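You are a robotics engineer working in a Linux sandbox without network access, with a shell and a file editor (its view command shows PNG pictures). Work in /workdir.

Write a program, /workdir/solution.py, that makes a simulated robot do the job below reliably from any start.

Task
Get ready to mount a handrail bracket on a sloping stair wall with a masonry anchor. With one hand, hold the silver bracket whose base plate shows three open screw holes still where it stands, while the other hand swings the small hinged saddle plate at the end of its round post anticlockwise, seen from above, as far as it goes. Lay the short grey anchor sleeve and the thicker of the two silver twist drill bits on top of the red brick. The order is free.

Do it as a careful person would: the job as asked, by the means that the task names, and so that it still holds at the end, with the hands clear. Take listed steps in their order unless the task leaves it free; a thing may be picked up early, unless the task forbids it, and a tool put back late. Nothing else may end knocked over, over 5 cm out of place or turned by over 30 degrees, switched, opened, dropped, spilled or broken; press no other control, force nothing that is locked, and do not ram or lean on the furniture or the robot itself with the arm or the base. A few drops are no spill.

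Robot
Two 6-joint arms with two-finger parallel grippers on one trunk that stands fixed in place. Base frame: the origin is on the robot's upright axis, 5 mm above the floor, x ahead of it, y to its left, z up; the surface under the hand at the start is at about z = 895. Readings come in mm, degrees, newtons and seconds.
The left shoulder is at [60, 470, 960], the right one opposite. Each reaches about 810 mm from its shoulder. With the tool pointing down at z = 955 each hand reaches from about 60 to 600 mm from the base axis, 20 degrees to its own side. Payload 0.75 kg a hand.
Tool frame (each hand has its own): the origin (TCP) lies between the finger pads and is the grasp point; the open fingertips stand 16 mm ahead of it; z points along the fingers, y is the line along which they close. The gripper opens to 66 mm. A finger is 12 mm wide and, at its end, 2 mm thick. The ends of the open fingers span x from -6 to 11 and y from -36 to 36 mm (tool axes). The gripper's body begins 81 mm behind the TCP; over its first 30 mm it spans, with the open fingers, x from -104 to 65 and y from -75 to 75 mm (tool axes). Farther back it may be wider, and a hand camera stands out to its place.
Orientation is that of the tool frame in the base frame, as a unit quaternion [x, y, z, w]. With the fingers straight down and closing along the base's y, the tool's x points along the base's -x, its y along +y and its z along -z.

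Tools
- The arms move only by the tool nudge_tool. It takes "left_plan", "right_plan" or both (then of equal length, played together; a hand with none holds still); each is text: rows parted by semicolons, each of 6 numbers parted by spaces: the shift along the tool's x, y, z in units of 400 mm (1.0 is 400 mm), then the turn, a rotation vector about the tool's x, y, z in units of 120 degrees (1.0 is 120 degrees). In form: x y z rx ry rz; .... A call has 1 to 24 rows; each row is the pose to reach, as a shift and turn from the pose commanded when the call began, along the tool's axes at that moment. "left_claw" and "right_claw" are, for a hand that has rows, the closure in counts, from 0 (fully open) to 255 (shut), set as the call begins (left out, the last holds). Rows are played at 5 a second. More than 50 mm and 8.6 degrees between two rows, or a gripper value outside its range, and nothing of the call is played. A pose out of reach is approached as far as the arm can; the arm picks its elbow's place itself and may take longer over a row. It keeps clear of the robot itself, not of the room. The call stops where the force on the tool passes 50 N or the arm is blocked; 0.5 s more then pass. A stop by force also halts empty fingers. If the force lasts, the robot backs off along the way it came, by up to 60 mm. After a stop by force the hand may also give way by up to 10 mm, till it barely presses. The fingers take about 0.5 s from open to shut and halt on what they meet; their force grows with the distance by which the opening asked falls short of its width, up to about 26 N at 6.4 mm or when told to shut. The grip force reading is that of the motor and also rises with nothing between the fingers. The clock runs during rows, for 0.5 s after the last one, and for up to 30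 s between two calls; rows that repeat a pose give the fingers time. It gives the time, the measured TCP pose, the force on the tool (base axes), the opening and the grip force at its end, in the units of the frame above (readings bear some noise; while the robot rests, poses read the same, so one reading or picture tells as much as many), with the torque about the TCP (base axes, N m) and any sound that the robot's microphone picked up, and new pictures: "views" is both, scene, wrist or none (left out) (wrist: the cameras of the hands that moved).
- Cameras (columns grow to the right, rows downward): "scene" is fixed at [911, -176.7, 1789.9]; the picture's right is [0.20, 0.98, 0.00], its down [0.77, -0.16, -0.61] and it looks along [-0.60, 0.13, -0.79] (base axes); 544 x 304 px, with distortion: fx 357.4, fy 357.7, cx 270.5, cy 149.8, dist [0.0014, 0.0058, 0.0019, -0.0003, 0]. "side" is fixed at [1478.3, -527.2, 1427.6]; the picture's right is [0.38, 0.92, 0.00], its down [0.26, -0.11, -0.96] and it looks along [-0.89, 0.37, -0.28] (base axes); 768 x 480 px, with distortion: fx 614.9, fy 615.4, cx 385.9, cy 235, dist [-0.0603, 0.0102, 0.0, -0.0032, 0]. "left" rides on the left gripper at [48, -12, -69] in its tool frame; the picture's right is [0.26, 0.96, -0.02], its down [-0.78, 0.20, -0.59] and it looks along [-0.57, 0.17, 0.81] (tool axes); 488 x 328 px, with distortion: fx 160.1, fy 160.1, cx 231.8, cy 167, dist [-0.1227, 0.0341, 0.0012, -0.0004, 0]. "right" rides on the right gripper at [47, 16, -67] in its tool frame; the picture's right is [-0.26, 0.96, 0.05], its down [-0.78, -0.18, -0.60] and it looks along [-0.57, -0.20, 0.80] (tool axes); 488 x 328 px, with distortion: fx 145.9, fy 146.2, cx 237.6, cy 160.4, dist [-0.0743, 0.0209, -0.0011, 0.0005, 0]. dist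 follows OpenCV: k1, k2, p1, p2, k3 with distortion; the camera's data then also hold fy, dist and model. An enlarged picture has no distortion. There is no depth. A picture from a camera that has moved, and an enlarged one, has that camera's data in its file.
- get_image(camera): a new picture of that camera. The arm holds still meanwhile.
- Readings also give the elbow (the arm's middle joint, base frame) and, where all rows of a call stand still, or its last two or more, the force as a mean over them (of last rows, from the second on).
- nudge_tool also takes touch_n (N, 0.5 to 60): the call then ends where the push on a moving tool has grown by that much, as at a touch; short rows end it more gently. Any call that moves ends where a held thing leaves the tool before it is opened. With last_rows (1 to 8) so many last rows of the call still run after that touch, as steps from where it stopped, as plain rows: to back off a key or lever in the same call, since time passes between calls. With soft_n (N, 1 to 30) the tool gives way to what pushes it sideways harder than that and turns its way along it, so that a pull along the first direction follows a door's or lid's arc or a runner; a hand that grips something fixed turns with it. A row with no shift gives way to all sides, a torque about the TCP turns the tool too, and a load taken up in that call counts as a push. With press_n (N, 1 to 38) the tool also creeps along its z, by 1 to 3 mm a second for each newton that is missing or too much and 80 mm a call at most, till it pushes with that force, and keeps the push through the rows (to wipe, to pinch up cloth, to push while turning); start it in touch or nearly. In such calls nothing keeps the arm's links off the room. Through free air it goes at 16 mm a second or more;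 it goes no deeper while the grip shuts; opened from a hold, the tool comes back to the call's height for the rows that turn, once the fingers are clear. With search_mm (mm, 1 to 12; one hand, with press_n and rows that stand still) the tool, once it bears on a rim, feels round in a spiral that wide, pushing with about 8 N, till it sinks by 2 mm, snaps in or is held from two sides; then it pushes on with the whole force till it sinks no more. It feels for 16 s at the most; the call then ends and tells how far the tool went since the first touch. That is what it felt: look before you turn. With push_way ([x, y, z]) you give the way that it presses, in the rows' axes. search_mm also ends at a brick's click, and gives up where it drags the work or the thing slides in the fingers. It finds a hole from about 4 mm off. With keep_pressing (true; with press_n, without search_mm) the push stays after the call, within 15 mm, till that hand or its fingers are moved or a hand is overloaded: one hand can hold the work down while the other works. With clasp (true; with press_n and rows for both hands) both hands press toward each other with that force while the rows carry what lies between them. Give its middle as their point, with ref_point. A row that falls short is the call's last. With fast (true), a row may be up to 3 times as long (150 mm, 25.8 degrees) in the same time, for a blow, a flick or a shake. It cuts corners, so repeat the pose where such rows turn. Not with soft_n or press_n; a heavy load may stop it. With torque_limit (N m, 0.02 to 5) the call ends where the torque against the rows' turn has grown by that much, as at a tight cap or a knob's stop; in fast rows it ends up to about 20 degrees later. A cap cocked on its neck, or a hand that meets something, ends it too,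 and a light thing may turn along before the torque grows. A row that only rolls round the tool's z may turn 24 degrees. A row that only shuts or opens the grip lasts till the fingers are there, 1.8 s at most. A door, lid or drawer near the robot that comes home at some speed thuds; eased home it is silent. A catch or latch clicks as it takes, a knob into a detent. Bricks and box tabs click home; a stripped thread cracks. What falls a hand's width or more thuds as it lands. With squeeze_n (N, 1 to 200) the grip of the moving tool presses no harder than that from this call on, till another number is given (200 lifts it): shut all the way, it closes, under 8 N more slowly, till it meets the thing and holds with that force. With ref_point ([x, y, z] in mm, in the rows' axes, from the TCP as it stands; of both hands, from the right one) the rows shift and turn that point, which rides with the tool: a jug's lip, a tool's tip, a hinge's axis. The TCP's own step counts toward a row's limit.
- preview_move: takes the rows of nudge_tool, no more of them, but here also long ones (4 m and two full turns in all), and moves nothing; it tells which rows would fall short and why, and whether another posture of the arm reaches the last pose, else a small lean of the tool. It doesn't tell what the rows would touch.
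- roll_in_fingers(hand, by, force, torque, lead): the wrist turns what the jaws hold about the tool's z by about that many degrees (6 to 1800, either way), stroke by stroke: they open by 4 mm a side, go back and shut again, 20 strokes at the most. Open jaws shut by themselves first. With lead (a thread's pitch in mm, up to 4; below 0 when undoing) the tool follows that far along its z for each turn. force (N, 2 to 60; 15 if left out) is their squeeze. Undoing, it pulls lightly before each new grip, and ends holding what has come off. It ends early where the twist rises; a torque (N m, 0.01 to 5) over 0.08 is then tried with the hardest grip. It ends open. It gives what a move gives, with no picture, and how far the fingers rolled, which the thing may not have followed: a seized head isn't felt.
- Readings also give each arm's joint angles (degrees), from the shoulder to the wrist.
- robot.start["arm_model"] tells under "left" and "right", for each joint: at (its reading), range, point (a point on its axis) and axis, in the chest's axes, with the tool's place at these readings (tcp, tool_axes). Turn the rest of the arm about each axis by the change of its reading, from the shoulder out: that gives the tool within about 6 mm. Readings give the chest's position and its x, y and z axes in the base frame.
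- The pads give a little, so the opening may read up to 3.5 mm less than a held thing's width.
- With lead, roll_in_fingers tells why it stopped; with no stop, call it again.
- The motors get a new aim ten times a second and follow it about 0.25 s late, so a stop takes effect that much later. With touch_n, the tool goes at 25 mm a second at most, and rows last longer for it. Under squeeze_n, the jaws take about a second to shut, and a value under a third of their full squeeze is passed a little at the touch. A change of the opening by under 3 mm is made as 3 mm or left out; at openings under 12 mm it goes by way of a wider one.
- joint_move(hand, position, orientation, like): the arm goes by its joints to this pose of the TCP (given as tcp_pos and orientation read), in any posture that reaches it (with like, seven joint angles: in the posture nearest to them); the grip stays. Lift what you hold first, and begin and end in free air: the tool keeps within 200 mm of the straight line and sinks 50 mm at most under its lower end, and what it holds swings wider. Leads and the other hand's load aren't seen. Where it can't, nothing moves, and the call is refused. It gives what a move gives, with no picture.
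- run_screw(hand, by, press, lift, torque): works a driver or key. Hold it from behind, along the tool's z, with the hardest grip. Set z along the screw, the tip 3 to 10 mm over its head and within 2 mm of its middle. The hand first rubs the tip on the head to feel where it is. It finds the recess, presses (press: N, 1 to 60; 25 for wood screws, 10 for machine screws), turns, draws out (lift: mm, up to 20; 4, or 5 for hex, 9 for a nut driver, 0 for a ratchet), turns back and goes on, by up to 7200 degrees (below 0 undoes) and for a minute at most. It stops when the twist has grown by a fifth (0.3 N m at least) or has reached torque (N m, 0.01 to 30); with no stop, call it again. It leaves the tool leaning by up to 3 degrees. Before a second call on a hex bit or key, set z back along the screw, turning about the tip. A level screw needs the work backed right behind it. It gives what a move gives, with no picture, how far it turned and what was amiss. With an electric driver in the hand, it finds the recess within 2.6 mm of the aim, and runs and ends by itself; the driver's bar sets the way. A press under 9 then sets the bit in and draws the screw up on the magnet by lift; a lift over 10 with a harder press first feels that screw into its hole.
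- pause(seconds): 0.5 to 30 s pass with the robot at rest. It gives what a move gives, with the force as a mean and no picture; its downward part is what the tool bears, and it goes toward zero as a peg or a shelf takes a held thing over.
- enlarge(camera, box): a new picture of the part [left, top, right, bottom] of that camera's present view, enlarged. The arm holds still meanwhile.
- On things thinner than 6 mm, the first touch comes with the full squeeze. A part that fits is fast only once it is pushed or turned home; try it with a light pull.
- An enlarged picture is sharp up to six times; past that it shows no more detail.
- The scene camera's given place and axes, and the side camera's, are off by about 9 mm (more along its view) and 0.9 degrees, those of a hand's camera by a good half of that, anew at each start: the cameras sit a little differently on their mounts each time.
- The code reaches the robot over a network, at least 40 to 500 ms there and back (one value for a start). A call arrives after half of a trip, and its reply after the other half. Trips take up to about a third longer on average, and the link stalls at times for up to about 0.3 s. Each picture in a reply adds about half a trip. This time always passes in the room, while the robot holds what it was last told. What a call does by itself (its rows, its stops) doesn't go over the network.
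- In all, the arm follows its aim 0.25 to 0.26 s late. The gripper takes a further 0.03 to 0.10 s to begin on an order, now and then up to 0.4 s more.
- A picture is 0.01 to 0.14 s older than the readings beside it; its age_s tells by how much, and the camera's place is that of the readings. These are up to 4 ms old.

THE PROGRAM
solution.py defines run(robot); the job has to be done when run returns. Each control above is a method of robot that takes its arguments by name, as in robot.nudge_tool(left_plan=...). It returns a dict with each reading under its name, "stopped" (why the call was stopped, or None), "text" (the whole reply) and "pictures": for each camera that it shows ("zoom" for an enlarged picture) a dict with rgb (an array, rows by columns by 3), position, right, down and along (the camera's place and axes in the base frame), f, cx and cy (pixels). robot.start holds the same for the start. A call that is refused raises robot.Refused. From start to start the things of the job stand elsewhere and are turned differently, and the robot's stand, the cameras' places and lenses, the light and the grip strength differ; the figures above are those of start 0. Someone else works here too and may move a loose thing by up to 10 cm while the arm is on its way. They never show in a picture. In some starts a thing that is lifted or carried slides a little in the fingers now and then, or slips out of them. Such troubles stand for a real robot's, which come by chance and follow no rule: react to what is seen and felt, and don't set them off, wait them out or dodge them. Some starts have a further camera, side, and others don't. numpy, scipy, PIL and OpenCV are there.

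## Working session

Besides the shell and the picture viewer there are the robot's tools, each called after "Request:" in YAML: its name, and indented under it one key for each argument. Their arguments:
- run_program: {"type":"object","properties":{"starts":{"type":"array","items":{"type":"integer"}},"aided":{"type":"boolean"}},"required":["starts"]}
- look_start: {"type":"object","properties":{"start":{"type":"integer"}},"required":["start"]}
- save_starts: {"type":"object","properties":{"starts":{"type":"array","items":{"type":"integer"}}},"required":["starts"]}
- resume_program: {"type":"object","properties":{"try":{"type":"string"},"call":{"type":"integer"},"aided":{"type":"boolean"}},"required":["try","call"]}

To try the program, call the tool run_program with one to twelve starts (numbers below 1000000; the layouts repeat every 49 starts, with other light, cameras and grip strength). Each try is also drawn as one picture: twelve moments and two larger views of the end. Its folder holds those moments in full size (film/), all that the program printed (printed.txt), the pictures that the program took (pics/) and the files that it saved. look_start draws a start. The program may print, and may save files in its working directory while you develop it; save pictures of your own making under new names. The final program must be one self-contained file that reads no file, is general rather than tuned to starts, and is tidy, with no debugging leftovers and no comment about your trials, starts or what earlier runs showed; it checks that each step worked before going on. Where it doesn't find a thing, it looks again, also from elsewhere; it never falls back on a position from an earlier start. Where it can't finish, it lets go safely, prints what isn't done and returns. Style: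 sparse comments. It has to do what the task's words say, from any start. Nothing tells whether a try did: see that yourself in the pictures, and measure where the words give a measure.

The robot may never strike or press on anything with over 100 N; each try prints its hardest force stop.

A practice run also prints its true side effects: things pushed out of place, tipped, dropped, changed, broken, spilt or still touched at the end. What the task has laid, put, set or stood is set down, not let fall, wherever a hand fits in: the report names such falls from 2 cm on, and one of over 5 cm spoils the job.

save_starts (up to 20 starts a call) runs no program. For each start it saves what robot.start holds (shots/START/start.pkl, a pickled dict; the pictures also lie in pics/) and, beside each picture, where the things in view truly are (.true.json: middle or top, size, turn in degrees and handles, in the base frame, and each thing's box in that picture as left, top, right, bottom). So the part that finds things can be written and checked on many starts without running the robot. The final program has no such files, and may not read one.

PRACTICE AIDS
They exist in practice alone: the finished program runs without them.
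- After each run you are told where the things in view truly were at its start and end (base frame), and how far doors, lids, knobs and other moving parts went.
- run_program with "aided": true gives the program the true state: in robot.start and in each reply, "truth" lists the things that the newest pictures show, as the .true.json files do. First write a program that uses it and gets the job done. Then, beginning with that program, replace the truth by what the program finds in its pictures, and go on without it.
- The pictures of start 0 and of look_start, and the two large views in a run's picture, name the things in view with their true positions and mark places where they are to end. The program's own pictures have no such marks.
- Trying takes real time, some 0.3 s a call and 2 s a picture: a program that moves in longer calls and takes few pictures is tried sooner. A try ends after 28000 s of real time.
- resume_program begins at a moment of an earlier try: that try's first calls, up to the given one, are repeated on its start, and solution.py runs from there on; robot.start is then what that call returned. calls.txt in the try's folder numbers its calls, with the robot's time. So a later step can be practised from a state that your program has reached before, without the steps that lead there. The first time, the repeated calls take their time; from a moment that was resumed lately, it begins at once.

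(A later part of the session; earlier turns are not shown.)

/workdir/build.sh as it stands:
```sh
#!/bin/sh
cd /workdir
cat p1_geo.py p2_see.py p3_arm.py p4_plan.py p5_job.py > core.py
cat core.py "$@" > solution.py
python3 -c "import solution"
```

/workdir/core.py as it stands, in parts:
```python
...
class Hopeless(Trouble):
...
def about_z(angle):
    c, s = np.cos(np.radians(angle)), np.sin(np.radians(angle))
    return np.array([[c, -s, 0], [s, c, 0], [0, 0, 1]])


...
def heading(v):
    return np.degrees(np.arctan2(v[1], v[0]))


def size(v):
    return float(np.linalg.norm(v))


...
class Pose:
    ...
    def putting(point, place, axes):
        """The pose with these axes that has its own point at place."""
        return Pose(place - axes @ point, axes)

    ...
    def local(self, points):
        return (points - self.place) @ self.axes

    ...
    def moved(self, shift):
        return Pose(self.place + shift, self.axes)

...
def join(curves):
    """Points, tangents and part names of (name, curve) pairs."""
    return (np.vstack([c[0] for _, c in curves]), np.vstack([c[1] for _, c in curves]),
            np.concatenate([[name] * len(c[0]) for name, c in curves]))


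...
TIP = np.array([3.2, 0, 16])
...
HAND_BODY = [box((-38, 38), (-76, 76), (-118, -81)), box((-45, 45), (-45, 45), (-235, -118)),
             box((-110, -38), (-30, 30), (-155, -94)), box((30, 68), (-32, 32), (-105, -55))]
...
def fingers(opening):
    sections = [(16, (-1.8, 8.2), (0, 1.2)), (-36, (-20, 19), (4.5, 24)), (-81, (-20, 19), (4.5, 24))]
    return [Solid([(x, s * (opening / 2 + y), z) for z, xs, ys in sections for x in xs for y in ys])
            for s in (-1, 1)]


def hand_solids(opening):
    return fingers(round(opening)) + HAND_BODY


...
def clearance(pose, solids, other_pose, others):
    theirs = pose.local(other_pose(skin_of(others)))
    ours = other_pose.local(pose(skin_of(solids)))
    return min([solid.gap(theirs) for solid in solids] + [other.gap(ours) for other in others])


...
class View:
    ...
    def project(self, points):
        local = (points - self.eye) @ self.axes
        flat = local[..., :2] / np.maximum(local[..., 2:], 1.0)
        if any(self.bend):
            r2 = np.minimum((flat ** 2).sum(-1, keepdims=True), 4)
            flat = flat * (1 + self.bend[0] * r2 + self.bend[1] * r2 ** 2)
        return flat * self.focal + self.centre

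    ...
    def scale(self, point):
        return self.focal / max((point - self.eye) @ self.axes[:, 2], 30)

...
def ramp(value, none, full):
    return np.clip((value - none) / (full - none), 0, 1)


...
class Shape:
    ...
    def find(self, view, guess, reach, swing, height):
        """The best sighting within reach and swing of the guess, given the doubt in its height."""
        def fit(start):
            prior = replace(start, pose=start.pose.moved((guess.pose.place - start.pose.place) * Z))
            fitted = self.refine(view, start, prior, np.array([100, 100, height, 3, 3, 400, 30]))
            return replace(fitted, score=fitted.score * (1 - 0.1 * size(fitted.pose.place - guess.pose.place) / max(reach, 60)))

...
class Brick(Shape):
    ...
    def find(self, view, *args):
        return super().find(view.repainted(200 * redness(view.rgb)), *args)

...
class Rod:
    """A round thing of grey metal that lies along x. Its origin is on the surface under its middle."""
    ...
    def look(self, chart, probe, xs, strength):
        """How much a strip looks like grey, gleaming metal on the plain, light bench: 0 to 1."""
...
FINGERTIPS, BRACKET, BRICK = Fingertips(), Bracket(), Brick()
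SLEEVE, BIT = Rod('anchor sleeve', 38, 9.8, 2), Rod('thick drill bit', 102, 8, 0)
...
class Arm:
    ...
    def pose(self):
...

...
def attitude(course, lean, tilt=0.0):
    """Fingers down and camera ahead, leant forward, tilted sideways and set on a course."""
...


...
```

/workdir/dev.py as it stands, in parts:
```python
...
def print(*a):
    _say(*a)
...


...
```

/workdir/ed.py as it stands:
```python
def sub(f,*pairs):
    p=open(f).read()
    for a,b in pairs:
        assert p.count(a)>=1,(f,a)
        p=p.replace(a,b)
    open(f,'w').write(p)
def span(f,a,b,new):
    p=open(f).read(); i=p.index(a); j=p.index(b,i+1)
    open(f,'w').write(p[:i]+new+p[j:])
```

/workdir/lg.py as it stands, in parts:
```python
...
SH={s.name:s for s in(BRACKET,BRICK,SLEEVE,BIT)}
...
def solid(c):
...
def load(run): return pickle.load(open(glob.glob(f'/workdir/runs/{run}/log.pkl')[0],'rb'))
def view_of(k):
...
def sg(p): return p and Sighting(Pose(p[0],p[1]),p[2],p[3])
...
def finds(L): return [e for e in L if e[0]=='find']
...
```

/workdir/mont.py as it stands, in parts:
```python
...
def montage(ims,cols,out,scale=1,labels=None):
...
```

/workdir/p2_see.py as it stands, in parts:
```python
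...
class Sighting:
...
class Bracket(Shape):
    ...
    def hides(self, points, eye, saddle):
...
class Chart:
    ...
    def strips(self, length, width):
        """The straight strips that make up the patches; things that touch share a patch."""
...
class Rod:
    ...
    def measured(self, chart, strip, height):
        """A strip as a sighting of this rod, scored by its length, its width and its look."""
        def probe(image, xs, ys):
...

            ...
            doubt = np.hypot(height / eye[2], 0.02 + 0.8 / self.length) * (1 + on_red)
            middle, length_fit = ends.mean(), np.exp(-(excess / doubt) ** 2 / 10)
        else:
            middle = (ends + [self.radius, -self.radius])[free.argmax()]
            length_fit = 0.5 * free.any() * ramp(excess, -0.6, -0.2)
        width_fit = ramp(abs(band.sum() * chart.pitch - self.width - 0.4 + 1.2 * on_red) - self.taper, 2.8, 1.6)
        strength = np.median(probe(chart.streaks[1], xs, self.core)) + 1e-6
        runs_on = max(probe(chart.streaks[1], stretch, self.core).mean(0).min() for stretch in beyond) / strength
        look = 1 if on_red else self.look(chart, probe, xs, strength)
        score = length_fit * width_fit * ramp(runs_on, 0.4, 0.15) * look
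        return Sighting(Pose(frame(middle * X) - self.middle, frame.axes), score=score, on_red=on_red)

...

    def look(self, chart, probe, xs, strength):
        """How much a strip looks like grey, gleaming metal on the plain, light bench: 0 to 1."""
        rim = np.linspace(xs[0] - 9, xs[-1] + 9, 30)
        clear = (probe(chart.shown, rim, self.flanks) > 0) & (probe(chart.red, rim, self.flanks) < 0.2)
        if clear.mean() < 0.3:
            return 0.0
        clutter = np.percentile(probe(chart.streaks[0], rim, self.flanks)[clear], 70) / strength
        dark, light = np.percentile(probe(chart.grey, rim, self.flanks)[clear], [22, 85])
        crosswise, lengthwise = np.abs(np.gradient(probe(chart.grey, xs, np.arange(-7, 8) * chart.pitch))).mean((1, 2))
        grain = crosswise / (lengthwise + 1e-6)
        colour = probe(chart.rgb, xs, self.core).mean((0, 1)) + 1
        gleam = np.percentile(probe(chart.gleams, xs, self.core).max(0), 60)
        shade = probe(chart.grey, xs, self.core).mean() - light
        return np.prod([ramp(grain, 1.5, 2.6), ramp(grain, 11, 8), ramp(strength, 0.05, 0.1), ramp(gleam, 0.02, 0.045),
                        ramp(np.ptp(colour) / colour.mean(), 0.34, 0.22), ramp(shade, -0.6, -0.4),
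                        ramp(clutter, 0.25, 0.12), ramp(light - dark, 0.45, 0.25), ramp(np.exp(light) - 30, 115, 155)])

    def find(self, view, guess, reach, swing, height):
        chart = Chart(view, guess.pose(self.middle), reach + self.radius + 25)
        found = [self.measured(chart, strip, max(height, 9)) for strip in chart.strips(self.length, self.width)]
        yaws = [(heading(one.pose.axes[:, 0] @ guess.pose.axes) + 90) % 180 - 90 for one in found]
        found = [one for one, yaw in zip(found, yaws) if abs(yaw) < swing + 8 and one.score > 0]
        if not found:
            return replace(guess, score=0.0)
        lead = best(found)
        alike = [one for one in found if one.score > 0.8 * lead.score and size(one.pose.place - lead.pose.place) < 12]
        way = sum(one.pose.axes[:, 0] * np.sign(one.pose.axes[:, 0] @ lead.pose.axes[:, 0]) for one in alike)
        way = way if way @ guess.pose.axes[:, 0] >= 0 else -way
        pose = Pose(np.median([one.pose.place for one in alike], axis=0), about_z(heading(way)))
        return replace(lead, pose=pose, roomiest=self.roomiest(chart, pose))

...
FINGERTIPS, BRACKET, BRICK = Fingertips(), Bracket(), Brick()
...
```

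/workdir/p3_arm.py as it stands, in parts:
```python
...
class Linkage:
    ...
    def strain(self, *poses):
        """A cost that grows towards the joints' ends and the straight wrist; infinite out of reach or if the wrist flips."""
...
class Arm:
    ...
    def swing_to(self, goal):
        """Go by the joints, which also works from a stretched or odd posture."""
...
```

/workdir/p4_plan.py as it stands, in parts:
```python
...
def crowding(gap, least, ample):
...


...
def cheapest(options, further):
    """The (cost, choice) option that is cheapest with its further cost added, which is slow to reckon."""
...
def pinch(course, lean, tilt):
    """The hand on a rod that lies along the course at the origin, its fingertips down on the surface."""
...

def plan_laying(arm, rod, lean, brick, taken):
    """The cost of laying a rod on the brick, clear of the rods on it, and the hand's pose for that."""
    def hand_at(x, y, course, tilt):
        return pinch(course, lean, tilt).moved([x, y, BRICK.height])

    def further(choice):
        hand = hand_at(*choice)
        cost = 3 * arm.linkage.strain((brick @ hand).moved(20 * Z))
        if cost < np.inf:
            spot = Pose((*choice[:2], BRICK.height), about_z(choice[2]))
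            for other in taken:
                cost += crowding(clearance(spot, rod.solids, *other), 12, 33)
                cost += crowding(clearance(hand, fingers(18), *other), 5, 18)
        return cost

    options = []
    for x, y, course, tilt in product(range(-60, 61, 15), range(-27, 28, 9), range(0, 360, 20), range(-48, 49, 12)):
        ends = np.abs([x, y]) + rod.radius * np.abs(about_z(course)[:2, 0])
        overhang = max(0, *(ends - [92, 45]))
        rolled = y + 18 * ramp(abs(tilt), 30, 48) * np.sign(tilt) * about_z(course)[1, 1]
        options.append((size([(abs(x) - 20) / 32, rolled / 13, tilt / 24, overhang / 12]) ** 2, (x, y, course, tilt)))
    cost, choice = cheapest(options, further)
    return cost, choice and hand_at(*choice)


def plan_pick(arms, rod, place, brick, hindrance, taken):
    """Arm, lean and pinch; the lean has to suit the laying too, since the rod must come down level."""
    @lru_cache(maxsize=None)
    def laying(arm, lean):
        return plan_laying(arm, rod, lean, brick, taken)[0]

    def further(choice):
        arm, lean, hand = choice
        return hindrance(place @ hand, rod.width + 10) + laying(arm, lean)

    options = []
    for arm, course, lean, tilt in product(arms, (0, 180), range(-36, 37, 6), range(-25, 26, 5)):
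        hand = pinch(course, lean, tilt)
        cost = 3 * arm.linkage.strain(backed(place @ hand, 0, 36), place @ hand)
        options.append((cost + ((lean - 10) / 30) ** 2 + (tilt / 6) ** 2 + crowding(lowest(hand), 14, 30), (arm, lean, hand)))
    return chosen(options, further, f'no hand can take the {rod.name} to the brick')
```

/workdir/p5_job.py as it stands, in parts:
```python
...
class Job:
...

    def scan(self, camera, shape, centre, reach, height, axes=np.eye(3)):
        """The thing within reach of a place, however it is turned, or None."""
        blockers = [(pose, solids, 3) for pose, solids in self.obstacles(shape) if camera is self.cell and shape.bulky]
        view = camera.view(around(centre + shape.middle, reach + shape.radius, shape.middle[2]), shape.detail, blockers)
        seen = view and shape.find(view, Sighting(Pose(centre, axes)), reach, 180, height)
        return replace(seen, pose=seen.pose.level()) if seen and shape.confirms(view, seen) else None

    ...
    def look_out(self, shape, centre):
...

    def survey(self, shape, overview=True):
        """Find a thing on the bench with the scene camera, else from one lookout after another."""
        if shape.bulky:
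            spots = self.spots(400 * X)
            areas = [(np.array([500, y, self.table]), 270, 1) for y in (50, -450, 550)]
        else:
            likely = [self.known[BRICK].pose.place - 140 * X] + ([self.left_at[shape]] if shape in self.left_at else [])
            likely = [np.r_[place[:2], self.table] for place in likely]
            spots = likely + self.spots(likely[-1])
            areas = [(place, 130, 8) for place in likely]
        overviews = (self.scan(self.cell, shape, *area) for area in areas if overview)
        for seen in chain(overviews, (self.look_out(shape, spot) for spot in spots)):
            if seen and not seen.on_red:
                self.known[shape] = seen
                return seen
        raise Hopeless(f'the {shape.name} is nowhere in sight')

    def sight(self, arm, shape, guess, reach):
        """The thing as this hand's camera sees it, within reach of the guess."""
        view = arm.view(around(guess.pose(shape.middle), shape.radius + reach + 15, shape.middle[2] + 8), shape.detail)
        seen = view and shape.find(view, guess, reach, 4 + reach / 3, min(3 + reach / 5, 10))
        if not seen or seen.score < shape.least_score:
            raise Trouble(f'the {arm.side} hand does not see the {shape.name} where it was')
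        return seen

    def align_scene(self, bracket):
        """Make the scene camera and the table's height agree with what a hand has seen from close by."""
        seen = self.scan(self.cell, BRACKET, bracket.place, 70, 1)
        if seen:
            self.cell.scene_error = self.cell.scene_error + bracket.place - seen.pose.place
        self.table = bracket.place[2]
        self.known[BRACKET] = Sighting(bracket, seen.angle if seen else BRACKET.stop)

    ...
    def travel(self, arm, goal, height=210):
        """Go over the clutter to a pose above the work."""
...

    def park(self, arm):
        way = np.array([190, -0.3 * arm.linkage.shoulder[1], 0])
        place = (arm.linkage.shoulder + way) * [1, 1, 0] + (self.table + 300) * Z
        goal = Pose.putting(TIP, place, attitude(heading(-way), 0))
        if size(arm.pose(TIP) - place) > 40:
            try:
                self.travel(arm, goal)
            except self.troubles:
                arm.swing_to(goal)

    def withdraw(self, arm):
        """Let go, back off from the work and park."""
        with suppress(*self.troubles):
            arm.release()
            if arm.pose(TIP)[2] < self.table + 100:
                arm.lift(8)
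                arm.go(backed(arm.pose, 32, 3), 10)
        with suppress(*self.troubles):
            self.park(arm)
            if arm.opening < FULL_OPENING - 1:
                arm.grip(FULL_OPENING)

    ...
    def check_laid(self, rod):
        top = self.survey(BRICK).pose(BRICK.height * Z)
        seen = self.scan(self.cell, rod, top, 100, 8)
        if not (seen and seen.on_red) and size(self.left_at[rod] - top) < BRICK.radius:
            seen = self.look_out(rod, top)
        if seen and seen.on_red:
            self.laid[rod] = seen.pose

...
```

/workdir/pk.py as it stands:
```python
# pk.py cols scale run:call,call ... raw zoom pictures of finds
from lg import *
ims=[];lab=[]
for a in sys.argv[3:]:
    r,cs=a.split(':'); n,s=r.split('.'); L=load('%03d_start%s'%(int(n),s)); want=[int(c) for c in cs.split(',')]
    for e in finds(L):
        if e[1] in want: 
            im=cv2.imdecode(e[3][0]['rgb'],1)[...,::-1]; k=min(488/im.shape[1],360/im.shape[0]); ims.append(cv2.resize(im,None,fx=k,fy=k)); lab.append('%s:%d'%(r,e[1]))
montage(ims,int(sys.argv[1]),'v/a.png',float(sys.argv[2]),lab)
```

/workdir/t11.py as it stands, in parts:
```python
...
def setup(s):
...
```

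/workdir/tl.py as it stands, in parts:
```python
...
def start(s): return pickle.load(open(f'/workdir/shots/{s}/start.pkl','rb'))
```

```bash
cd /workdir && cat > rl.py <<'E'
# rl.py '023*' : per laying: tilt, lean, read tip in the fitted brick frame, in the true one, then the true rod from release on (y>0 = near side)
from lg import *
for d in sorted(glob.glob('runs/'+sys.argv[1])):
    L=load(d[5:]); T={t['name']:t for t in L[0][1].get('truth') or []}; o={'thick masonry bit':[], 'lead anchor':[]}; w={}; fit=None
    for e in L:
        if e[0]=='find' and e[2]=='brick' and e[7][3]>0.5 and (not e[5] or e[5][0]>200): fit=sg(e[7]).pose; fit=Pose(fit.place+65*Z,about_z(heading(fit.axes[:,0])%180)); star='*'*(not e[5])
        if e[0]!='call': continue
        T.update({t['name']:t for t in e[4].get('truth') or []})
        if 'brick' not in T: continue
        b=Pose(np.array(T['brick']['centre'])+32*Z,about_z(T['brick']['yaw']%180))
        rel=[s for s in('left','right') if 190<e[3].get(s+"_claw",0)<225]
        for n,l in o.items():
            if n not in T: continue
            p=b.local(np.array(T[n]['centre']))
            if rel and not l and p[2]>0:
                P=Pose(e[4][rel[0]+'_tcp_pos'],Rotation.from_quat(e[4][rel[0]+'_orientation']).as_matrix())
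                l+=[('t%.0f l%.0f aim'%tuple(np.degrees(np.arcsin(P.axes[2,1::-1])))+star,fit.local(P(TIP))),('read',b.local(P(TIP))),('rod',w[n])]
            if l and size(p-l[-1][1])>2.5: l[3:]=[('end',p)]
            w[n]=p
    for n,l in o.items(): print(d[5:8],d[14:],n[-4:],*['%s:%d,%d,%d'%(a,*p.round()) for a,p in l])
E
python3 rl.py '02[346]*'; python3 pk.py 2 1 26.9:481,490
```

```text
023 16  bit t37 l-10 aim:28,-1,-5 read:28,-7,1 rod:25,0,4 end:20,-4,4
023 16 chor t-26 l24 aim:62,14,4 read:60,7,11 rod:61,15,7 end:57,11,5
023 27  bit t-33 l5 aim:40,1,22 read:37,-1,11 rod:39,-2,12 end:32,-22,4
023 27 chor t-23 l16 aim:54,12,15 read:53,9,4 rod:58,8,5
023 32  bit t-24 l-11 aim:-30,-1,12 read:-27,7,1 rod:-12,17,6 end:-10,11,4
023 32 chor t24 l1 aim:-62,9,11 read:-59,16,1 rod:-51,26,7 end:-50,23,5
023 9  bit t-47 l-13 aim:28,-2,17 read:24,-4,13 rod:32,-8,6 end:8,-38,4
023 9 chor t-36 l-25 aim:35,5,16 read:32,4,13 rod:36,5,7 end:28,0,5
024 50  bit t-38 l5 aim:19,16,8 read:20,9,7 rod:21,10,7 end:23,8,5
024 50 chor t11 l34 aim:-62,13,7 read:-63,9,6 rod:-57,13,6
024 52  bit t37 l-1 aim:15,9,7 read:17,1,9 rod:15,0,5 end:14,-4,4
024 52 chor t26 l-4 aim:40,29,6 read:41,18,8 rod:51,19,7 end:50,14,5
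024 55  bit t-37 l-17 aim:-23,-2,0 read:-26,3,5 rod:-20,2,6 end:-22,-2,5
024 55 chor t-48 l25 aim:48,9,11 read:46,12,16 rod:41,19,8 end:28,-11,6Traceback (most recent call last):
  File "/workdir/rl.py", line 17, in <module>
    l+=[('t%.0f l%.0f aim'%tuple(np.degrees(np.arcsin(P.axes[2,1::-1])))+star,fit.local(P(TIP))),('read',b.local(P(TIP))),('rod',w[n])]
                                                                              ^^^^^^^^^
AttributeError: 'NoneType' object has no attribute 'local'
```

View /workdir/v/a.png

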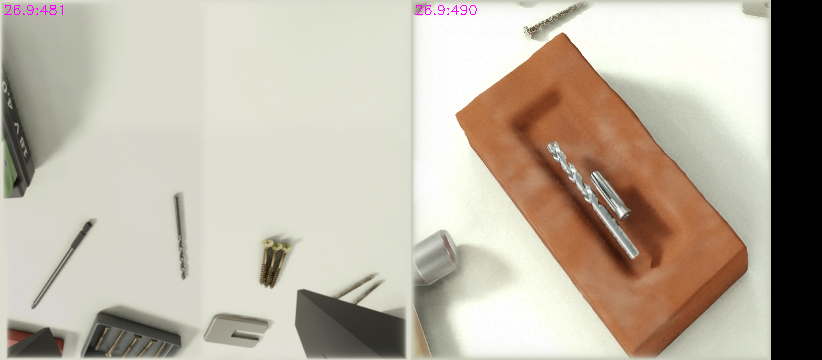

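```bash
cd /workdir && sed -i 's/(not e\[5\] or e\[5\]\[0\]>200)/(not e[5] or e[5][0]!=115)/' rl.py && python3 rl.py '02[46]*' | tail -16; grep -c . runs/026_start60/dev.txt; head -8 runs/026_start60/dev.txt; python3 pk.py 3 1 26.60:3,4,5,6,7,8,9,10
```

```text
024 60  bit t-25 l10 aim:24,22,10 read:38,8,5 rod:44,10,6 end:44,6,4
024 60 chor t12 l37 aim:-61,30,13 read:-46,13,7 rod:-41,14,6 end:-44,15,5
024 66  bit t27 l-19 aim:19,9,13 read:14,-1,7 rod:16,2,6
024 66 chor t28 l-19 aim:-28,15,13 read:-33,6,8 rod:-31,7,6 end:-29,4,6
024 67  bit t49 l22 aim:-42,14,3 read:-44,12,2 rod:-41,15,7 end:-62,-41,4
024 67 chor t-36 l24 aim:29,9,10 read:27,6,9 rod:25,8,8 end:20,-34,5
024 83  bit t12 l6 aim:29,-14,-5 read:31,1,3 rod:30,3,6 end:28,1,5
024 83 chor t24 l-0 aim:-46,-18,-5 read:-44,-1,4 rod:-46,3,7
024 85  bit t20 l8 aim:16,-16,-1 read:21,-3,5 rod:24,-1,6 end:22,-4,5
024 85 chor t21 l7 aim:51,-7,-1 read:55,8,6 rod:58,10,6
026 60  bit t-25 l10 aim*:30,10,11 read:37,5,5 rod:46,10,6 end:46,4,4
026 60 chor t-36 l10 aim:-61,8,11 read:-46,-11,6 rod:-46,-6,8 end:-51,-23,5
026 67  bit t49 l22 aim*:-44,15,16 read:-45,9,4 rod:-43,14,7 end:-56,-20,4
026 67 chor t-37 l23 aim*:29,7,11 read:26,6,9 rod:26,8,7 end:25,2,5
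026 9  bit t48 l-12 aim:15,17,15 read:12,13,12 rod:12,14,7 end:12,-12,4
026 9 chor t50 l-10 aim*:13,17,7 read:9,11,13 rod:18,10,7 end:18,0,5
103
  5 brick   s0.00 d[-174 -231   -5] y78 a0/0 0.5s
  6 brick   s0.04 d[  72 -543   -5] y88 a0/0 0.3s
  7 brick   s0.00 d[-174  269   -5] y78 a0/0 1.3s
  9 brick   s0.00 d[-274 -281   -5] y78 a0/0 0.6s
 11 brick   s0.00 d[ -17 -457   -5] y69 a0/0 0.3s
 13 brick   s0.00 d[-151   53   -5] y1 a0/0 0.8s
 16 brick   s0.00 d[-274 -521   -5] y78 a0/0 0.5s
 19 brick   s0.89 d[12 18 -6] y2 a0/0 1.0s
```

```bash
cd /workdir && python3 t25.py 26.60:5,7,179 && cp v/a.png v/b.png && python3 pk.py 3 1 26.60:5,7,179 && python3 -c "
import cv2,numpy as np
a,b=cv2.imread('v/a.png'),cv2.imread('v/b.png'); b=cv2.resize(b,(a.shape[1],int(b.shape[0]*a.shape[1]/b.shape[1]))); cv2.imwrite('v/a.png',cv2.resize(np.vstack([a,b]),None,fx=.8,fy=.8))"
```

```text
(307, 544, 3) 495.4
(307, 544, 3) 676.6
(307, 544, 3) 710.6
```

View /workdir/v/a.png

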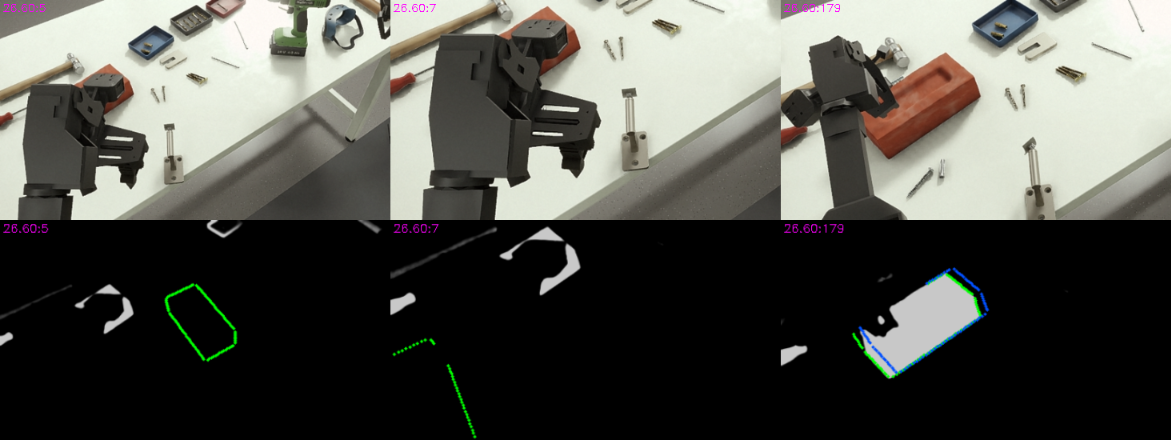

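```bash
cd /workdir; cat > t31.py <<'E'
from lg import *
out=[]
for s in range(39):
    p=pickle.load(open(f'shots/{s}/start.pkl','rb'))['pictures']['scene']; out.append('%d:%d,%d,%d'%(s,*np.round(p['position'],-1)))
for d in sorted(glob.glob('runs/024*')):
    p=[e for e in finds(load(d[5:]))][0][3][0]; out.append('%s:%d,%d,%d'%(d[14:],*np.round(p['position'],-1)))
print(' '.join(out))
E
python3 t31.py
```

```text
0:910,-180,1790 1:1040,150,1450 2:880,520,1550 3:870,-600,1610 4:920,330,1650 5:980,340,1520 6:660,760,1490 7:950,470,2080 8:630,-520,1480 9:790,410,1720 10:1000,100,1510 11:1020,860,1770 12:660,-450,1510 13:900,-340,1450 14:1040,30,1760 15:730,600,1520 16:810,-310,1660 17:710,730,1480 18:920,40,1650 19:640,710,1490 20:1130,-230,1580 21:810,490,1580 22:1200,-120,1960 23:-160,130,1790 24:600,500,1700 25:860,-270,1580 26:970,-120,1520 27:840,-400,1560 28:1060,-30,1660 29:740,530,1660 30:660,460,1760 31:950,-270,1730 32:970,-30,1760 33:930,-110,1830 34:880,690,1900 35:1010,60,1720 36:980,500,1590 37:970,10,1770 38:1050,230,1820 50:840,470,1530 52:860,470,1600 55:680,820,1550 60:-70,330,1730 66:690,590,1650 67:860,260,1640 83:960,50,1760 85:1110,-180,1680
```

```bash
cd /workdir && cat > t32.py <<'E'
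# t32.py PATTERN [limit]: re-run rod finds that were near the truth but scored low; prints the weak factors
from lg import *
import core
last=[]; prod=np.prod; meas=Rod.measured; rec=[]
def p(x): last[:]=[x]; return prod(x)
def m(self,c,s,h):
    last[:]=[[1]]; core.np.prod=p; r=meas(self,c,s,h); core.np.prod=prod; rec.append((r,last[0])); return r
Rod.measured=m
N='grain< grain> strength gleam colour shade clutter even light'.split(); lim=float(sys.argv[2]) if sys.argv[2:] else 0.6
for d in sorted(glob.glob('runs/'+sys.argv[1])):
    o=[]
    for e in finds(load(d[5:])):
        sh=SH[e[2]]
        if sh.bulky or not e[8] or e[7][3]>lim or size((e[7][0]-e[8][0])[:2])>25: continue
        rec.clear(); s=sh.find(view_of(e[3]),sg(e[4]),*e[5])
        if not rec: continue
        r,f=max(rec,key=lambda x:x[0].score); o.append('%d%s %.2f(%s)'%(e[1],e[2][-1],s.score,' '.join(['%s%.1f'%(n,v) for n,v in zip(N,f) if v<.85]+['fit%.1f'%(r.score/max(prod(f),1e-6))]*int(r.score<.85*prod(f)))))
    if o: print(d[5:8],d[14:],*o)
E
python3 t32.py '02[346]*' 0.7
```

```text
023 16 104t 0.50(fit0.5) 107t 0.50(fit0.5)
023 9 171e 0.48(shade0.5)
024 52 72t 0.06(fit0.1) 82t 0.51(even0.5) 92t 0.50(even0.5) 105t 0.60(even0.6) 111t 0.47(even0.5) 115t 0.52(even0.6) 196e 0.44(shade0.6 fit0.7)
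024 55 195e 0.21(shade0.3 fit0.8)
024 60 104t 0.55(even0.6) 110t 0.44(fit0.5) 113t 0.41(even0.8 fit0.5) 433e 0.54(shade0.5) 436e 0.40(shade0.4) 438e 0.22(shade0.2) 710e 0.53(shade0.5) 713e 0.42(shade0.4) 715e 0.25(shade0.3) 854e 0.57(shade0.6) 857e 0.49(shade0.5) 859e 0.37(shade0.4)
024 66 160t 0.50(fit0.5)
024 67 193e 0.55(shade0.6)
026 60 99t 0.56(even0.6) 105t 0.50(fit0.5) 108t 0.42(even0.8 fit0.5) 259e 0.58(shade0.6) 262e 0.45(shade0.5) 264e 0.33(shade0.3) 291e 0.04(shade0.0)
026 67 190e 0.54(shade0.5)
026 9 179e 0.45(shade0.4) 293e 0.00(grain<0.8 shade0.6 fit0.0)
```

```bash
cd /workdir && cat > t33.py <<'E'
# raw look features of every rod candidate, true or not -> feats.pkl
from lg import *
import core
vals=[]; ramp0=core.ramp; meas=Rod.measured; look=Rod.look; rec=[]
def r(v,a,b): vals.append(float(v)); return ramp0(v,a,b)
def lk(self,*a):
    core.ramp=r; look(self,*a); core.ramp=ramp0; return 1.0*bool(vals)
def m(self,c,s,h):
    vals.clear(); x=meas(self,c,s,h)
    if vals and x.score>0.15: rec.append((x,list(vals)))
    return x
Rod.measured=m; Rod.look=lk; out=[]
for d in sorted(sum([glob.glob('runs/'+a) for a in sys.argv[1:]],[])):
    for e in finds(load(d[5:])):
        sh=SH[e[2]]
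        if sh.bulky or not e[8]: continue
        rec.clear(); v=view_of(e[3]); sh.find(v,sg(e[4]),*e[5])
        for x,f in rec: out.append((d[6:8]+'.'+d[14:],e[1],e[2][-1],size(v.eye-x.pose.place),size((x.pose.place-e[8][0])[:2]),x.score,f,x.pose.place))
pickle.dump(out,open('feats.pkl','wb')); print(len(out))
E
time python3 t33.py '016*' '02[0346]*'
cat > t34.py <<'E'
import pickle,numpy as np
from core import ramp
F=pickle.load(open('feats.pkl','rb'))
def ev(R):
    T={};N={}
    for run,call,k,dist,off,fit,f,p in F:
        s=fit*np.prod([ramp(v,*r) for v,r in zip(f,R)]); D=T if off<32 else N; key=(run,call,k)
        if s>D.get(key,(-1,))[0]: D[key]=(s,f,dist)
    t=np.array([v[0] for v in T.values()]); print('true',len(t),'<.25',(t<.25).sum(),'<.55',(t<.55).sum(),'<.8',(t<.8).sum())
    for k,v in sorted(N.items(),key=lambda x:-x[1][0])[:7]: print('  false',k,'%.2f'%v[0],'d%d'%v[2],np.round(v[1][1:],2).tolist(),'true %.2f'%T.get(k,(0,))[0])
    return T
R=[(1.5,2.6),(11,8),(.05,.1),(.02,.045),(.34,.22),(-.6,-.4),(.25,.12),(.45,.25),(115,155)]
T=ev(R)
for k in 'et': print(k,np.percentile([v[1][1:] for q,v in T.items() if q[2]==k],[0,3,97,100],axis=0).round(2).tolist())
R[5]=(-.85,-.6); R[7]=(.55,.35); ev(R)
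E
python3 t34.py
```

```text
4116
true 325 <.25 7 <.55 43 <.8 81
  false ('16.16', 200, 't') 0.86 d411 [3.52, 0.24, 0.15, 0.11, -0.2, 0.01, 0.16, 200.42] true 0.00
  false ('20.32', 246, 't') 0.85 d930 [3.29, 0.23, 0.23, 0.04, -0.12, 0.01, 0.17, 183.61] true 0.00
  false ('20.32', 154, 't') 0.82 d929 [3.17, 0.22, 0.24, 0.04, -0.13, 0.01, 0.24, 183.11] true 0.00
  false ('20.32', 347, 't') 0.81 d931 [3.33, 0.24, 0.24, 0.04, -0.12, 0.01, 0.16, 184.61] true 0.00
  false ('20.32', 434, 't') 0.79 d932 [3.45, 0.23, 0.25, 0.04, -0.13, 0.01, 0.12, 184.36] true 0.00
  false ('26.60', 496, 'e') 0.58 d381 [4.79, 0.24, 0.22, 0.08, -0.48, 0.03, 0.19, 203.18] true 0.00
  false ('26.9', 481, 'e') 0.54 d481 [8.82, 0.12, 0.13, 0.13, -0.26, 0.01, 0.3, 196.94] true 0.00
e [[2.38, 0.11, 0.09, 0.01, -0.59, 0.0, 0.03, 139.16], [2.96, 0.13, 0.13, 0.01, -0.54, 0.01, 0.03, 180.67], [7.0, 0.43, 0.46, 0.17, -0.07, 0.05, 0.14, 197.5], [8.08, 0.54, 0.49, 0.28, -0.01, 1.0, 0.25, 200.91]]
t [[2.65, 0.1, 0.1, 0.0, -0.44, 0.0, 0.03, 153.73], [2.81, 0.14, 0.12, 0.01, -0.4, 0.0, 0.05, 167.61], [4.74, 0.42, 0.34, 0.16, -0.1, 0.02, 0.35, 199.82], [5.45, 0.46, 0.36, 0.17, 0.02, 0.02, 0.41, 211.36]]
true 325 <.25 2 <.55 11 <.8 25
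  false ('26.60', 496, 'e') 1.00 d381 [6.15, 0.25, 0.22, 0.08, -0.51, 0.02, 0.08, 203.11] true 0.00
  false ('24.60', 975, 'e') 0.88 d372 [3.11, 0.25, 0.23, 0.11, -0.63, 0.02, 0.03, 204.84] true 0.00
  false ('16.16', 200, 't') 0.86 d411 [3.52, 0.24, 0.15, 0.11, -0.2, 0.01, 0.16, 200.42] true 0.00
  false ('20.32', 246, 't') 0.85 d930 [3.29, 0.23, 0.23, 0.04, -0.12, 0.01, 0.17, 183.61] true 0.00
  false ('20.32', 154, 't') 0.82 d929 [3.17, 0.22, 0.24, 0.04, -0.13, 0.01, 0.24, 183.11] true 0.00
  false ('20.32', 347, 't') 0.81 d931 [3.33, 0.24, 0.24, 0.04, -0.12, 0.01, 0.16, 184.61] true 0.00
  false ('20.32', 434, 't') 0.79 d932 [3.45, 0.23, 0.25, 0.04, -0.13, 0.01, 0.12, 184.36] true 0.00
real	2m9.085s
user	3m48.775s
sys	0m2.710s
```

```bash
cd /workdir && cat > t35.py <<'E'
from lg import *
F=pickle.load(open('feats.pkl','rb')); ims=[];lab=[]
R=[(1.5,2.6),(11,8),(.05,.1),(.02,.045),(.34,.22),(-.85,-.6),(.25,.12),(.55,.35),(115,155)]
for a in sys.argv[1:]:
    r,c=a.split(':'); n,s=r.split('.'); e=[e for e in finds(load('%03d_start%s'%(int(n),s))) if e[1]==int(c)][0]
    f=max([f for f in F if f[:2]==(r,int(c))],key=lambda f:f[5]*np.prod([ramp(v,*q) for v,q in zip(f[6],R)])); v=view_of(e[3]); u=v.project(f[7]); k=v.scale(f[7])
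    ims.append(cv2.resize(cv2.getRectSubPix(v.rgb,(int(220*k),)*2,tuple(u)),(300,300)).clip(0,255).astype(np.uint8)); lab.append(a+' %d'%f[4])
montage(ims,4,'v/a.png',1,lab)
E
python3 t35.py 26.60:496 24.60:975 16.16:200 20.32:246; tail -12 runs/026_start60/dev.txt
```

```text
466 ill bit s0.00 d[ 25 -26  -6] y77 a0/0 0.2s
473 ill bit s1.00 d[12 11 -6] y2 a0/0 0.6s
475 brick   s0.00 d[-169 -230    4] y78 a0/0 0.5s
476 brick   s0.06 d[ 103 -476    4] y-3 a0/0 0.5s
477 brick   s0.00 d[-169  270    4] y78 a0/0 1.6s
479 brick   s0.00 d[-269 -280    4] y78 a0/0 0.4s
481 brick   s0.00 d[  33 -466    4] y-32 a0/0 0.3s
483 brick   s0.17 d[-2 85  3] y5 a0/0 0.6s
486 brick   s0.00 d[-269 -520    4] y78 a0/0 0.6s
489 brick   s0.89 d[12 19 -6] y3 a0/0 1.2s
491  sleeve s0.00 d[-22  64  -7] y89 a0/0 0.1s
496  sleeve s1.00 d[17 10 -7] y1 a0/0 0.6s
```

View /workdir/v/a.png

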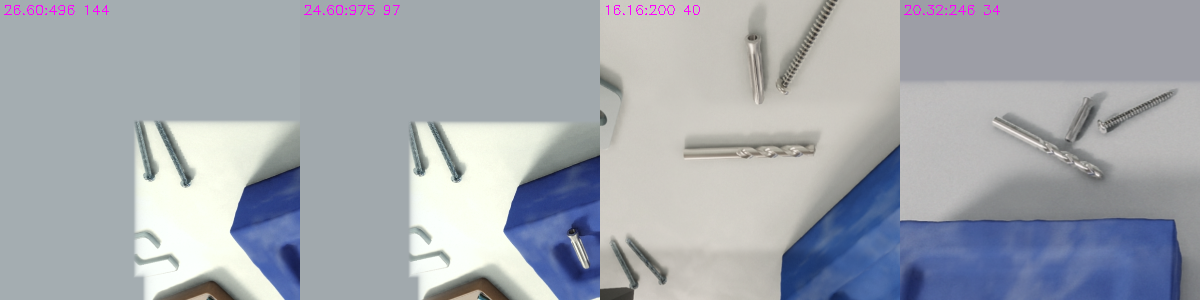

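```bash
cd /workdir && cat > t34.py <<'E'
import pickle,numpy as np
from core import ramp
F=pickle.load(open('feats.pkl','rb'))
def ev(R,k2):
    T={};N={}
    for run,call,k,dist,off,fit,f,p in F:
        if p[2]>935: continue
        f=list(f); f[5]+=k2*ramp(dist,330,130)
        s=fit*np.prod([ramp(v,*r) for v,r in zip(f,R)]); D=T if off<(45 if k=='t' else 30) else N; key=(run,call,k)
        if s>D.get(key,(-1,))[0]: D[key]=(s,f,dist)
    t=np.array([v[0] for v in T.values()]); print('true',len(t),'<.25',(t<.25).sum(),'<.55',(t<.55).sum(),'<.8',(t<.8).sum())
    for k,v in sorted(N.items(),key=lambda x:-x[1][0])[:4]: print('  false',k,'%.2f'%v[0],'d%d'%v[2],np.round(v[1][1:],2).tolist(),'true %.2f'%T.get(k,(0,))[0])
    return T
R=[(1.5,2.6),(11,8),(.05,.1),(.02,.045),(.34,.22),(-.6,-.4),(.25,.12),(.45,.25),(115,155)]
T=ev(R,0)
for a,b in((0,140),(140,180),(180,300),(300,600),(600,2000)):
    x=[v[1][5] for q,v in T.items() if q[2]=='e' and a<v[2]<b]; print(a,len(x),np.sort(x)[:4].round(2))
R[5]=(-.65,-.45); R[7]=(.55,.35); ev(R,.15)
E
python3 t34.py
```

```text
true 327 <.25 7 <.55 44 <.8 82
  false ('26.9', 481, 'e') 0.54 d481 [8.82, 0.12, 0.13, 0.13, -0.26, 0.01, 0.3, 196.94] true 0.00
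  false ('20.32', 524, 'e') 0.51 d163 [2.17, 0.19, 0.24, 0.11, -0.12, 0.01, 0.06, 195.88] true 0.90
  false ('24.85', 78, 't') 0.48 d1166 [4.8, 0.2, 0.12, 0.04, -0.04, 0.12, 0.12, 199.82] true 1.00
  false ('24.55', 87, 't') 0.27 d180 [2.45, 0.12, 0.14, 0.11, -0.29, 0.02, 0.07, 198.41] true 0.89
0 60 [-0.59 -0.59 -0.56 -0.55]
140 37 [-0.52 -0.51 -0.51 -0.5 ]
180 23 [-0.49 -0.49 -0.49 -0.48]
300 8 [-0.36 -0.29 -0.28 -0.27]
600 33 [-0.55 -0.51 -0.5  -0.5 ]
true 327 <.25 2 <.55 13 <.8 31
  false ('26.9', 481, 'e') 0.72 d481 [8.82, 0.12, 0.13, 0.13, -0.26, 0.01, 0.3, 196.94] true 0.00
  false ('26.9', 343, 'e') 0.62 d451 [4.21, 0.15, 0.08, 0.07, -0.33, 0.07, 0.41, 191.76] true 0.00
  false ('20.32', 524, 'e') 0.51 d163 [2.17, 0.19, 0.24, 0.11, 0.0, 0.01, 0.06, 195.88] true 0.90
  false ('24.85', 78, 't') 0.48 d1166 [4.8, 0.2, 0.12, 0.04, -0.04, 0.12, 0.12, 199.82] true 1.00
```

```bash
cd /workdir && python3 - <<'E'
from ed import *
sub('p2_see.py',("self.look(chart, probe, xs, strength)","self.look(chart, probe, xs, strength, size(eye))"),
("def look(self, chart, probe, xs, strength):","def look(self, chart, probe, xs, strength, distance):"),
("        shade = probe(chart.grey, xs, self.core).mean() - light\n","        # From close by it mirrors the dark hand.\n        shade = probe(chart.grey, xs, self.core).mean() - light + 0.15 * ramp(distance, 330, 130)\n        uneven = light - dark - self.length / 400\n"),
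("ramp(shade, -0.6, -0.4)","ramp(shade, -0.65, -0.45)"),("ramp(light - dark, 0.45, 0.25)","ramp(uneven, 0.32, 0.12)"),
("        found = [self.measured(chart, strip, max(height, 9)) for strip in chart.strips(self.length, self.width)]\n",
 "        found = [self.measured(chart, strip, max(height, 9)) for strip in chart.strips(self.length, self.width)]\n        found = [one for one in found if one.score > 0 and one.on_red == guess.on_red]\n"),
(" < swing + 8 and one.score > 0]"," < swing + 8]"))
sub('p5_job.py',("reach, height, axes=np.eye(3)):","reach, height):"),
("        seen = view and shape.find(view, Sighting(Pose(centre, axes)), reach, 180, height)","        guess = Sighting(Pose(centre), on_red=centre[2] > self.table + BRICK.height / 2)\n        seen = view and shape.find(view, guess, reach, 180, height)"),
("""        if not (seen and seen.on_red) and size(""","""        if not seen and size("""),("        if seen and seen.on_red:\n","        if seen:\n"))
span('p5_job.py',"    def survey(","    def sight(",'''    def survey(self, shape, overview=True):
        """Find a thing on the bench with the scene camera, else from one lookout after another."""
        if shape.bulky:
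            likely = spots = self.spots(400 * X)
            areas = [(np.array([500, y, self.table]), 270, 1) for y in (50, -450, 550)]
        else:
            likely = [self.known[BRICK].pose.place - 140 * X] + ([self.left_at[shape]] if shape in self.left_at else [])
            likely = [np.r_[place[:2], self.table] for place in likely]
            spots = likely + self.spots(likely[-1])
            areas = [(place, 130, 8) for place in likely]
        overviews = (self.scan(self.cell, shape, *area) for area in areas if overview)
        for seen in chain(overviews, (self.look_out(shape, spot) for spot in spots)):
            if seen and (seen.score > 0.8 or shape.bulky or any(size(seen.pose.place - place) < 200 for place in likely)):
                self.known[shape] = seen
                return seen
        raise Hopeless(f'the {shape.name} is nowhere in sight')

''')
span('p5_job.py',"    def park(","    def withdraw(",'''    def park(self, arm):
        """Wait aloft, where the hand hides little of the bench from the scene camera."""
        def hidden(pose):
            spots, eye = pose.local(np.array(self.spots(480 * X)[:6])), pose.local(self.cell.scene.eye)
            return sum(solid.hides(spots, eye, 30).sum() for solid in HAND_BODY)

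        above = np.r_[arm.linkage.shoulder[:2], self.table + 300]
        ways = np.array([[190, -0.3 * above[1], 0], [235, 0, 0]])
        goal = min((Pose.putting(TIP, above + way, attitude(heading(-way), 0)) for way in ways), key=hidden)
        if size(arm.pose(TIP) - goal(TIP)) > 40:
            try:
                self.travel(arm, goal)
            except self.troubles:
                arm.swing_to(goal)

''')
sub('p5_job.py',("            likely = spots = self.spots(400 * X)","            likely, spots = [], self.spots(400 * X)"))
E
cat t24.py; cat > t31.py <<'E'
from lg import *
spots=np.array([(x,y,895) for y in(0,240,-240) for x in (400,560)]); o=[]
eyes=[(s,pickle.load(open(f'shots/{s}/start.pkl','rb'))['pictures']['scene']['position']) for s in range(39)]+[(60,[-70,330,1730]),(55,[680,820,1550])]
for s,eye in eyes:
    for sy in(470,-470):
        h=[sum(q.hides(p.local(spots),p.local(np.array(eye)),30).sum() for q in HAND_BODY) for p in(Pose.putting(TIP,np.array([60,sy,1195])+w,attitude(heading(-w),0)) for w in np.array([[190,-.3*sy,0],[235,0,0]]))]
        if any(h): o.append((s,sy,*map(int,h)))
print(o); print(attitude(180,0))
E
./build.sh dev.py; python3 t31.py
```

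```text
# pick and laying plans for the shots
from t11 import *
out=[]
for s in [int(a) for a in sys.argv[1:]] or range(39):
    arms,br,brick,T=setup(s); taken=[]; o='%d x%d'%(s,brick.place[0])
    hind=lambda p,o:8*sum(crowding(clearance(p,hand_solids(o),a,b.solids),-8,24) for a,b in((brick,BRICK),(br,BRACKET)))
    for rod,n in((BIT,'thick masonry bit'),(SLEEVE,'lead anchor')):
        t=T[n]; place=Pose(np.array(t['centre'])-4.3*Z,about_z(t['yaw']+90))
        c,ch=plan_pick(arms,rod,place,brick,hind,taken)
        if not ch: o+=' none'; continue
        _,h=plan_laying(ch[0],rod,ch[1],brick,taken); p=h(TIP); taken.append((Pose(p*[1,1,0]+65*Z,about_z(heading(h.axes[:,1])+90)),rod.solids))
        o+=' %s c%.0f l%d t%.0f/%.0f (%.0f,%.0f)'%(ch[0].side[0],c,ch[1],*np.degrees(np.arcsin([ch[2].axes[2,1],h.axes[2,1]])),*p[:2])
    out.append(o)
print('\n'.join(out))
[(60, 470, 5, 0)]
[[-1.0000000e+00  1.2246468e-16  0.0000000e+00]
 [ 1.2246468e-16  1.0000000e+00  0.0000000e+00]
 [ 0.0000000e+00  0.0000000e+00 -1.0000000e+00]]
```

```bash
cd /workdir && python3 - <<'E'
from ed import *
span('p4_plan.py',"def plan_laying(","def plan_pick(",'''def rolling(course, tilt):
    """How far a rod runs off the lower finger of a tilted hand."""
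    return 36 * ramp(abs(tilt), 32, 48) * np.sign(tilt) * about_z(course) @ Y


@lru_cache(maxsize=None)
def layings(rod):
    """Places, courses and tilts on the brick, with their costs; half of the top is best left for the other rod."""
    options = []
    for x, y, course, tilt in product(range(-75, 76, 15), range(-27, 28, 9), range(0, 360, 20), range(-48, 49, 12)):
        spot = np.array([x, y, BRICK.height])
        rest = np.abs(spot + 0.65 * rolling(course, tilt))[:2]
        overhang = max(0, *(rest + rod.radius * np.abs(about_z(course)[:2, 0]) - [92, 45]))
        options.append((size([(rest[0] - 32) / 28, rest[1] / 13, tilt / 24, overhang / 12]) ** 2, (spot, course, tilt)))
    return options


def plan_laying(arm, rod, lean, brick, taken):
    """The cost of laying a rod on the brick, clear of the rods on it, and the hand's pose for that."""
    def hand_at(spot, course, tilt):
        return pinch(course, lean, tilt).moved(spot)

    def further(choice):
        (spot, course, tilt), hand = choice, hand_at(*choice)
        cost = 3 * arm.linkage.strain((brick @ hand).moved(20 * Z))
        for other in taken if cost < np.inf else ():
            run = [Pose(spot + share * rolling(course, tilt), about_z(course)) for share in (0, 0.8)]
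            cost += crowding(min(clearance(pose, rod.solids, *other) for pose in run), 3, 33)
            cost += crowding(clearance(hand, fingers(18), *other), 5, 18)
        return cost

    cost, choice = cheapest(layings(rod), further)
    return cost, choice and hand_at(*choice)


''')
E
./build.sh dev.py; cat > t24.py <<'E'
# pick and laying plans for the shots
from t11 import *
out=[]
for s in [int(a) for a in sys.argv[1:]] or range(39):
    arms,br,brick,T=setup(s); taken=[]; o='%d'%s
    hind=lambda p,o:8*sum(crowding(clearance(p,hand_solids(o),a,b.solids),-8,24) for a,b in((brick,BRICK),(br,BRACKET)))
    for rod,n in((BIT,'thick masonry bit'),(SLEEVE,'lead anchor')):
        t=T[n]; place=Pose(np.array(t['centre'])-4.3*Z,about_z(t['yaw']+90))
        c,ch=plan_pick(arms,rod,place,brick,hind,taken)
        if not ch: o+=' none'; continue
        _,h=plan_laying(ch[0],rod,ch[1],brick,taken); p=h(TIP); co=heading(h.axes[:,1])+90; tl=np.degrees(np.arcsin([ch[2].axes[2,1],h.axes[2,1]]))
        q=Pose(p*[1,1,0]+65*Z+rolling(co,-tl[1]),about_z(co)); g=' g%.0f'%clearance(q,rod.solids,*taken[0]) if taken else ''; taken.append((q,rod.solids))
        o+=' %s c%.0f l%d t%.0f/%.0f (%.0f,%.0f>%.0f)%s'%(ch[0].side[0],c,ch[1],*tl,*p[:2],q.place[1],g)
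    out.append(o)
print('\n'.join(out))
E
time python3 t24.py | grep '/-\?48\|none\|g[0-9]$\|g1[0-9]$\|g2[0-5]$'
```

```text
0 l c0 l24 t0/0 (30,0>0) l c3 l30 t-5/0 (-45,9>9) g19
3 l c3 l-18 t-5/24 (30,0>0) l c5 l-24 t0/36 (-60,9>0) g20
4 l c2 l0 t-5/-24 (45,0>0) l c3 l36 t0/0 (-30,0>0) g23
5 l c0 l18 t0/0 (-30,0>0) l c1 l24 t0/-12 (45,-9>-9) g25
6 r c4 l36 t-5/24 (-45,0>0) l c5 l36 t0/48 (60,9>3) g27
7 l c2 l30 t5/-12 (45,0>0) l c3 l-18 t0/36 (-30,9>0) g25
8 l c0 l24 t0/0 (30,0>0) l c2 l24 t0/-12 (-45,9>9) g25
9 l c12 l-12 t-15/-48 (-45,-18>10) l c6 l-30 t0/-36 (-60,-9>-5) g15
15 l c1 l24 t0/-12 (30,0>0) l c3 l-24 t0/24 (-45,9>9) g25
16 l c15 l6 t-20/-36 (30,9>1) l c5 l24 t0/-12 (60,18>18) g13
18 r c12 l36 t-5/48 (-30,27>-9) l c4 l30 t5/24 (60,0>0) g31
19 l c3 l6 t-5/-36 (30,9>0) l c5 l6 t0/-36 (-60,9>1) g19
20 l c0 l12 t0/0 (30,0>0) l c2 l12 t0/-12 (-45,9>9) g25
21 l c1 l30 t0/-12 (-30,0>0) l c3 l6 t0/36 (30,-9>-2) g20
23 l c0 l24 t0/0 (-30,0>0) l c2 l12 t0/-12 (30,-9>-9) g20
25 l c3 l6 t-5/24 (-45,0>0) l c2 l36 t0/0 (30,0>0) g25
27 l c10 l12 t-15/-36 (45,9>1) l c6 l24 t0/-48 (-45,27>-7) g32
28 l c1 l24 t0/-12 (30,0>0) l c3 l30 t-5/12 (-45,9>9) g19
29 l c2 l18 t0/-24 (30,0>0) l c4 l30 t-5/-24 (-45,9>9) g25
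30 l c2 l24 t5/-24 (30,0>0) l c3 l6 t0/-36 (-45,9>0) g25
31 l c3 l-18 t0/24 (45,0>0) l c4 l-24 t0/36 (-45,9>0) g20
34 l c1 l0 t0/-24 (-30,0>0) l c3 l12 t0/-24 (60,0>0) g20
36 l c1 l6 t0/-24 (30,0>0) l c4 l6 t0/-36 (-60,9>0) g20
37 l c1 l-12 t0/12 (-30,0>0) l c2 l6 t0/-24 (60,0>0) g20
real	0m56.964s
user	0m57.049s
sys	0m0.100s
```

```bash
cd /workdir && sed -i 's/cost += crowding(min(clearance(pose, rod.solids, \*other) for pose in run), 3, 33)/cost += 4 * crowding(min(clearance(pose, rod.solids, *other) for pose in run), 3, 33)/' p4_plan.py && ./build.sh dev.py && python3 t24.py | grep '/-\?48\|none\|g[0-9]$\|g1[0-9]$\|g2[0-3]$'
```

```text
6 r c4 l36 t-5/24 (-45,0>0) l c5 l36 t0/48 (60,9>3) g27
9 l c12 l-12 t-15/-48 (-45,-18>10) l c6 l-18 t0/-36 (-60,-18>-11) g28
18 r c12 l36 t-5/48 (-30,27>-9) l c4 l30 t5/24 (60,0>0) g31
27 l c10 l12 t-15/-36 (45,9>1) l c7 l24 t0/-48 (-45,27>-7) g32
```

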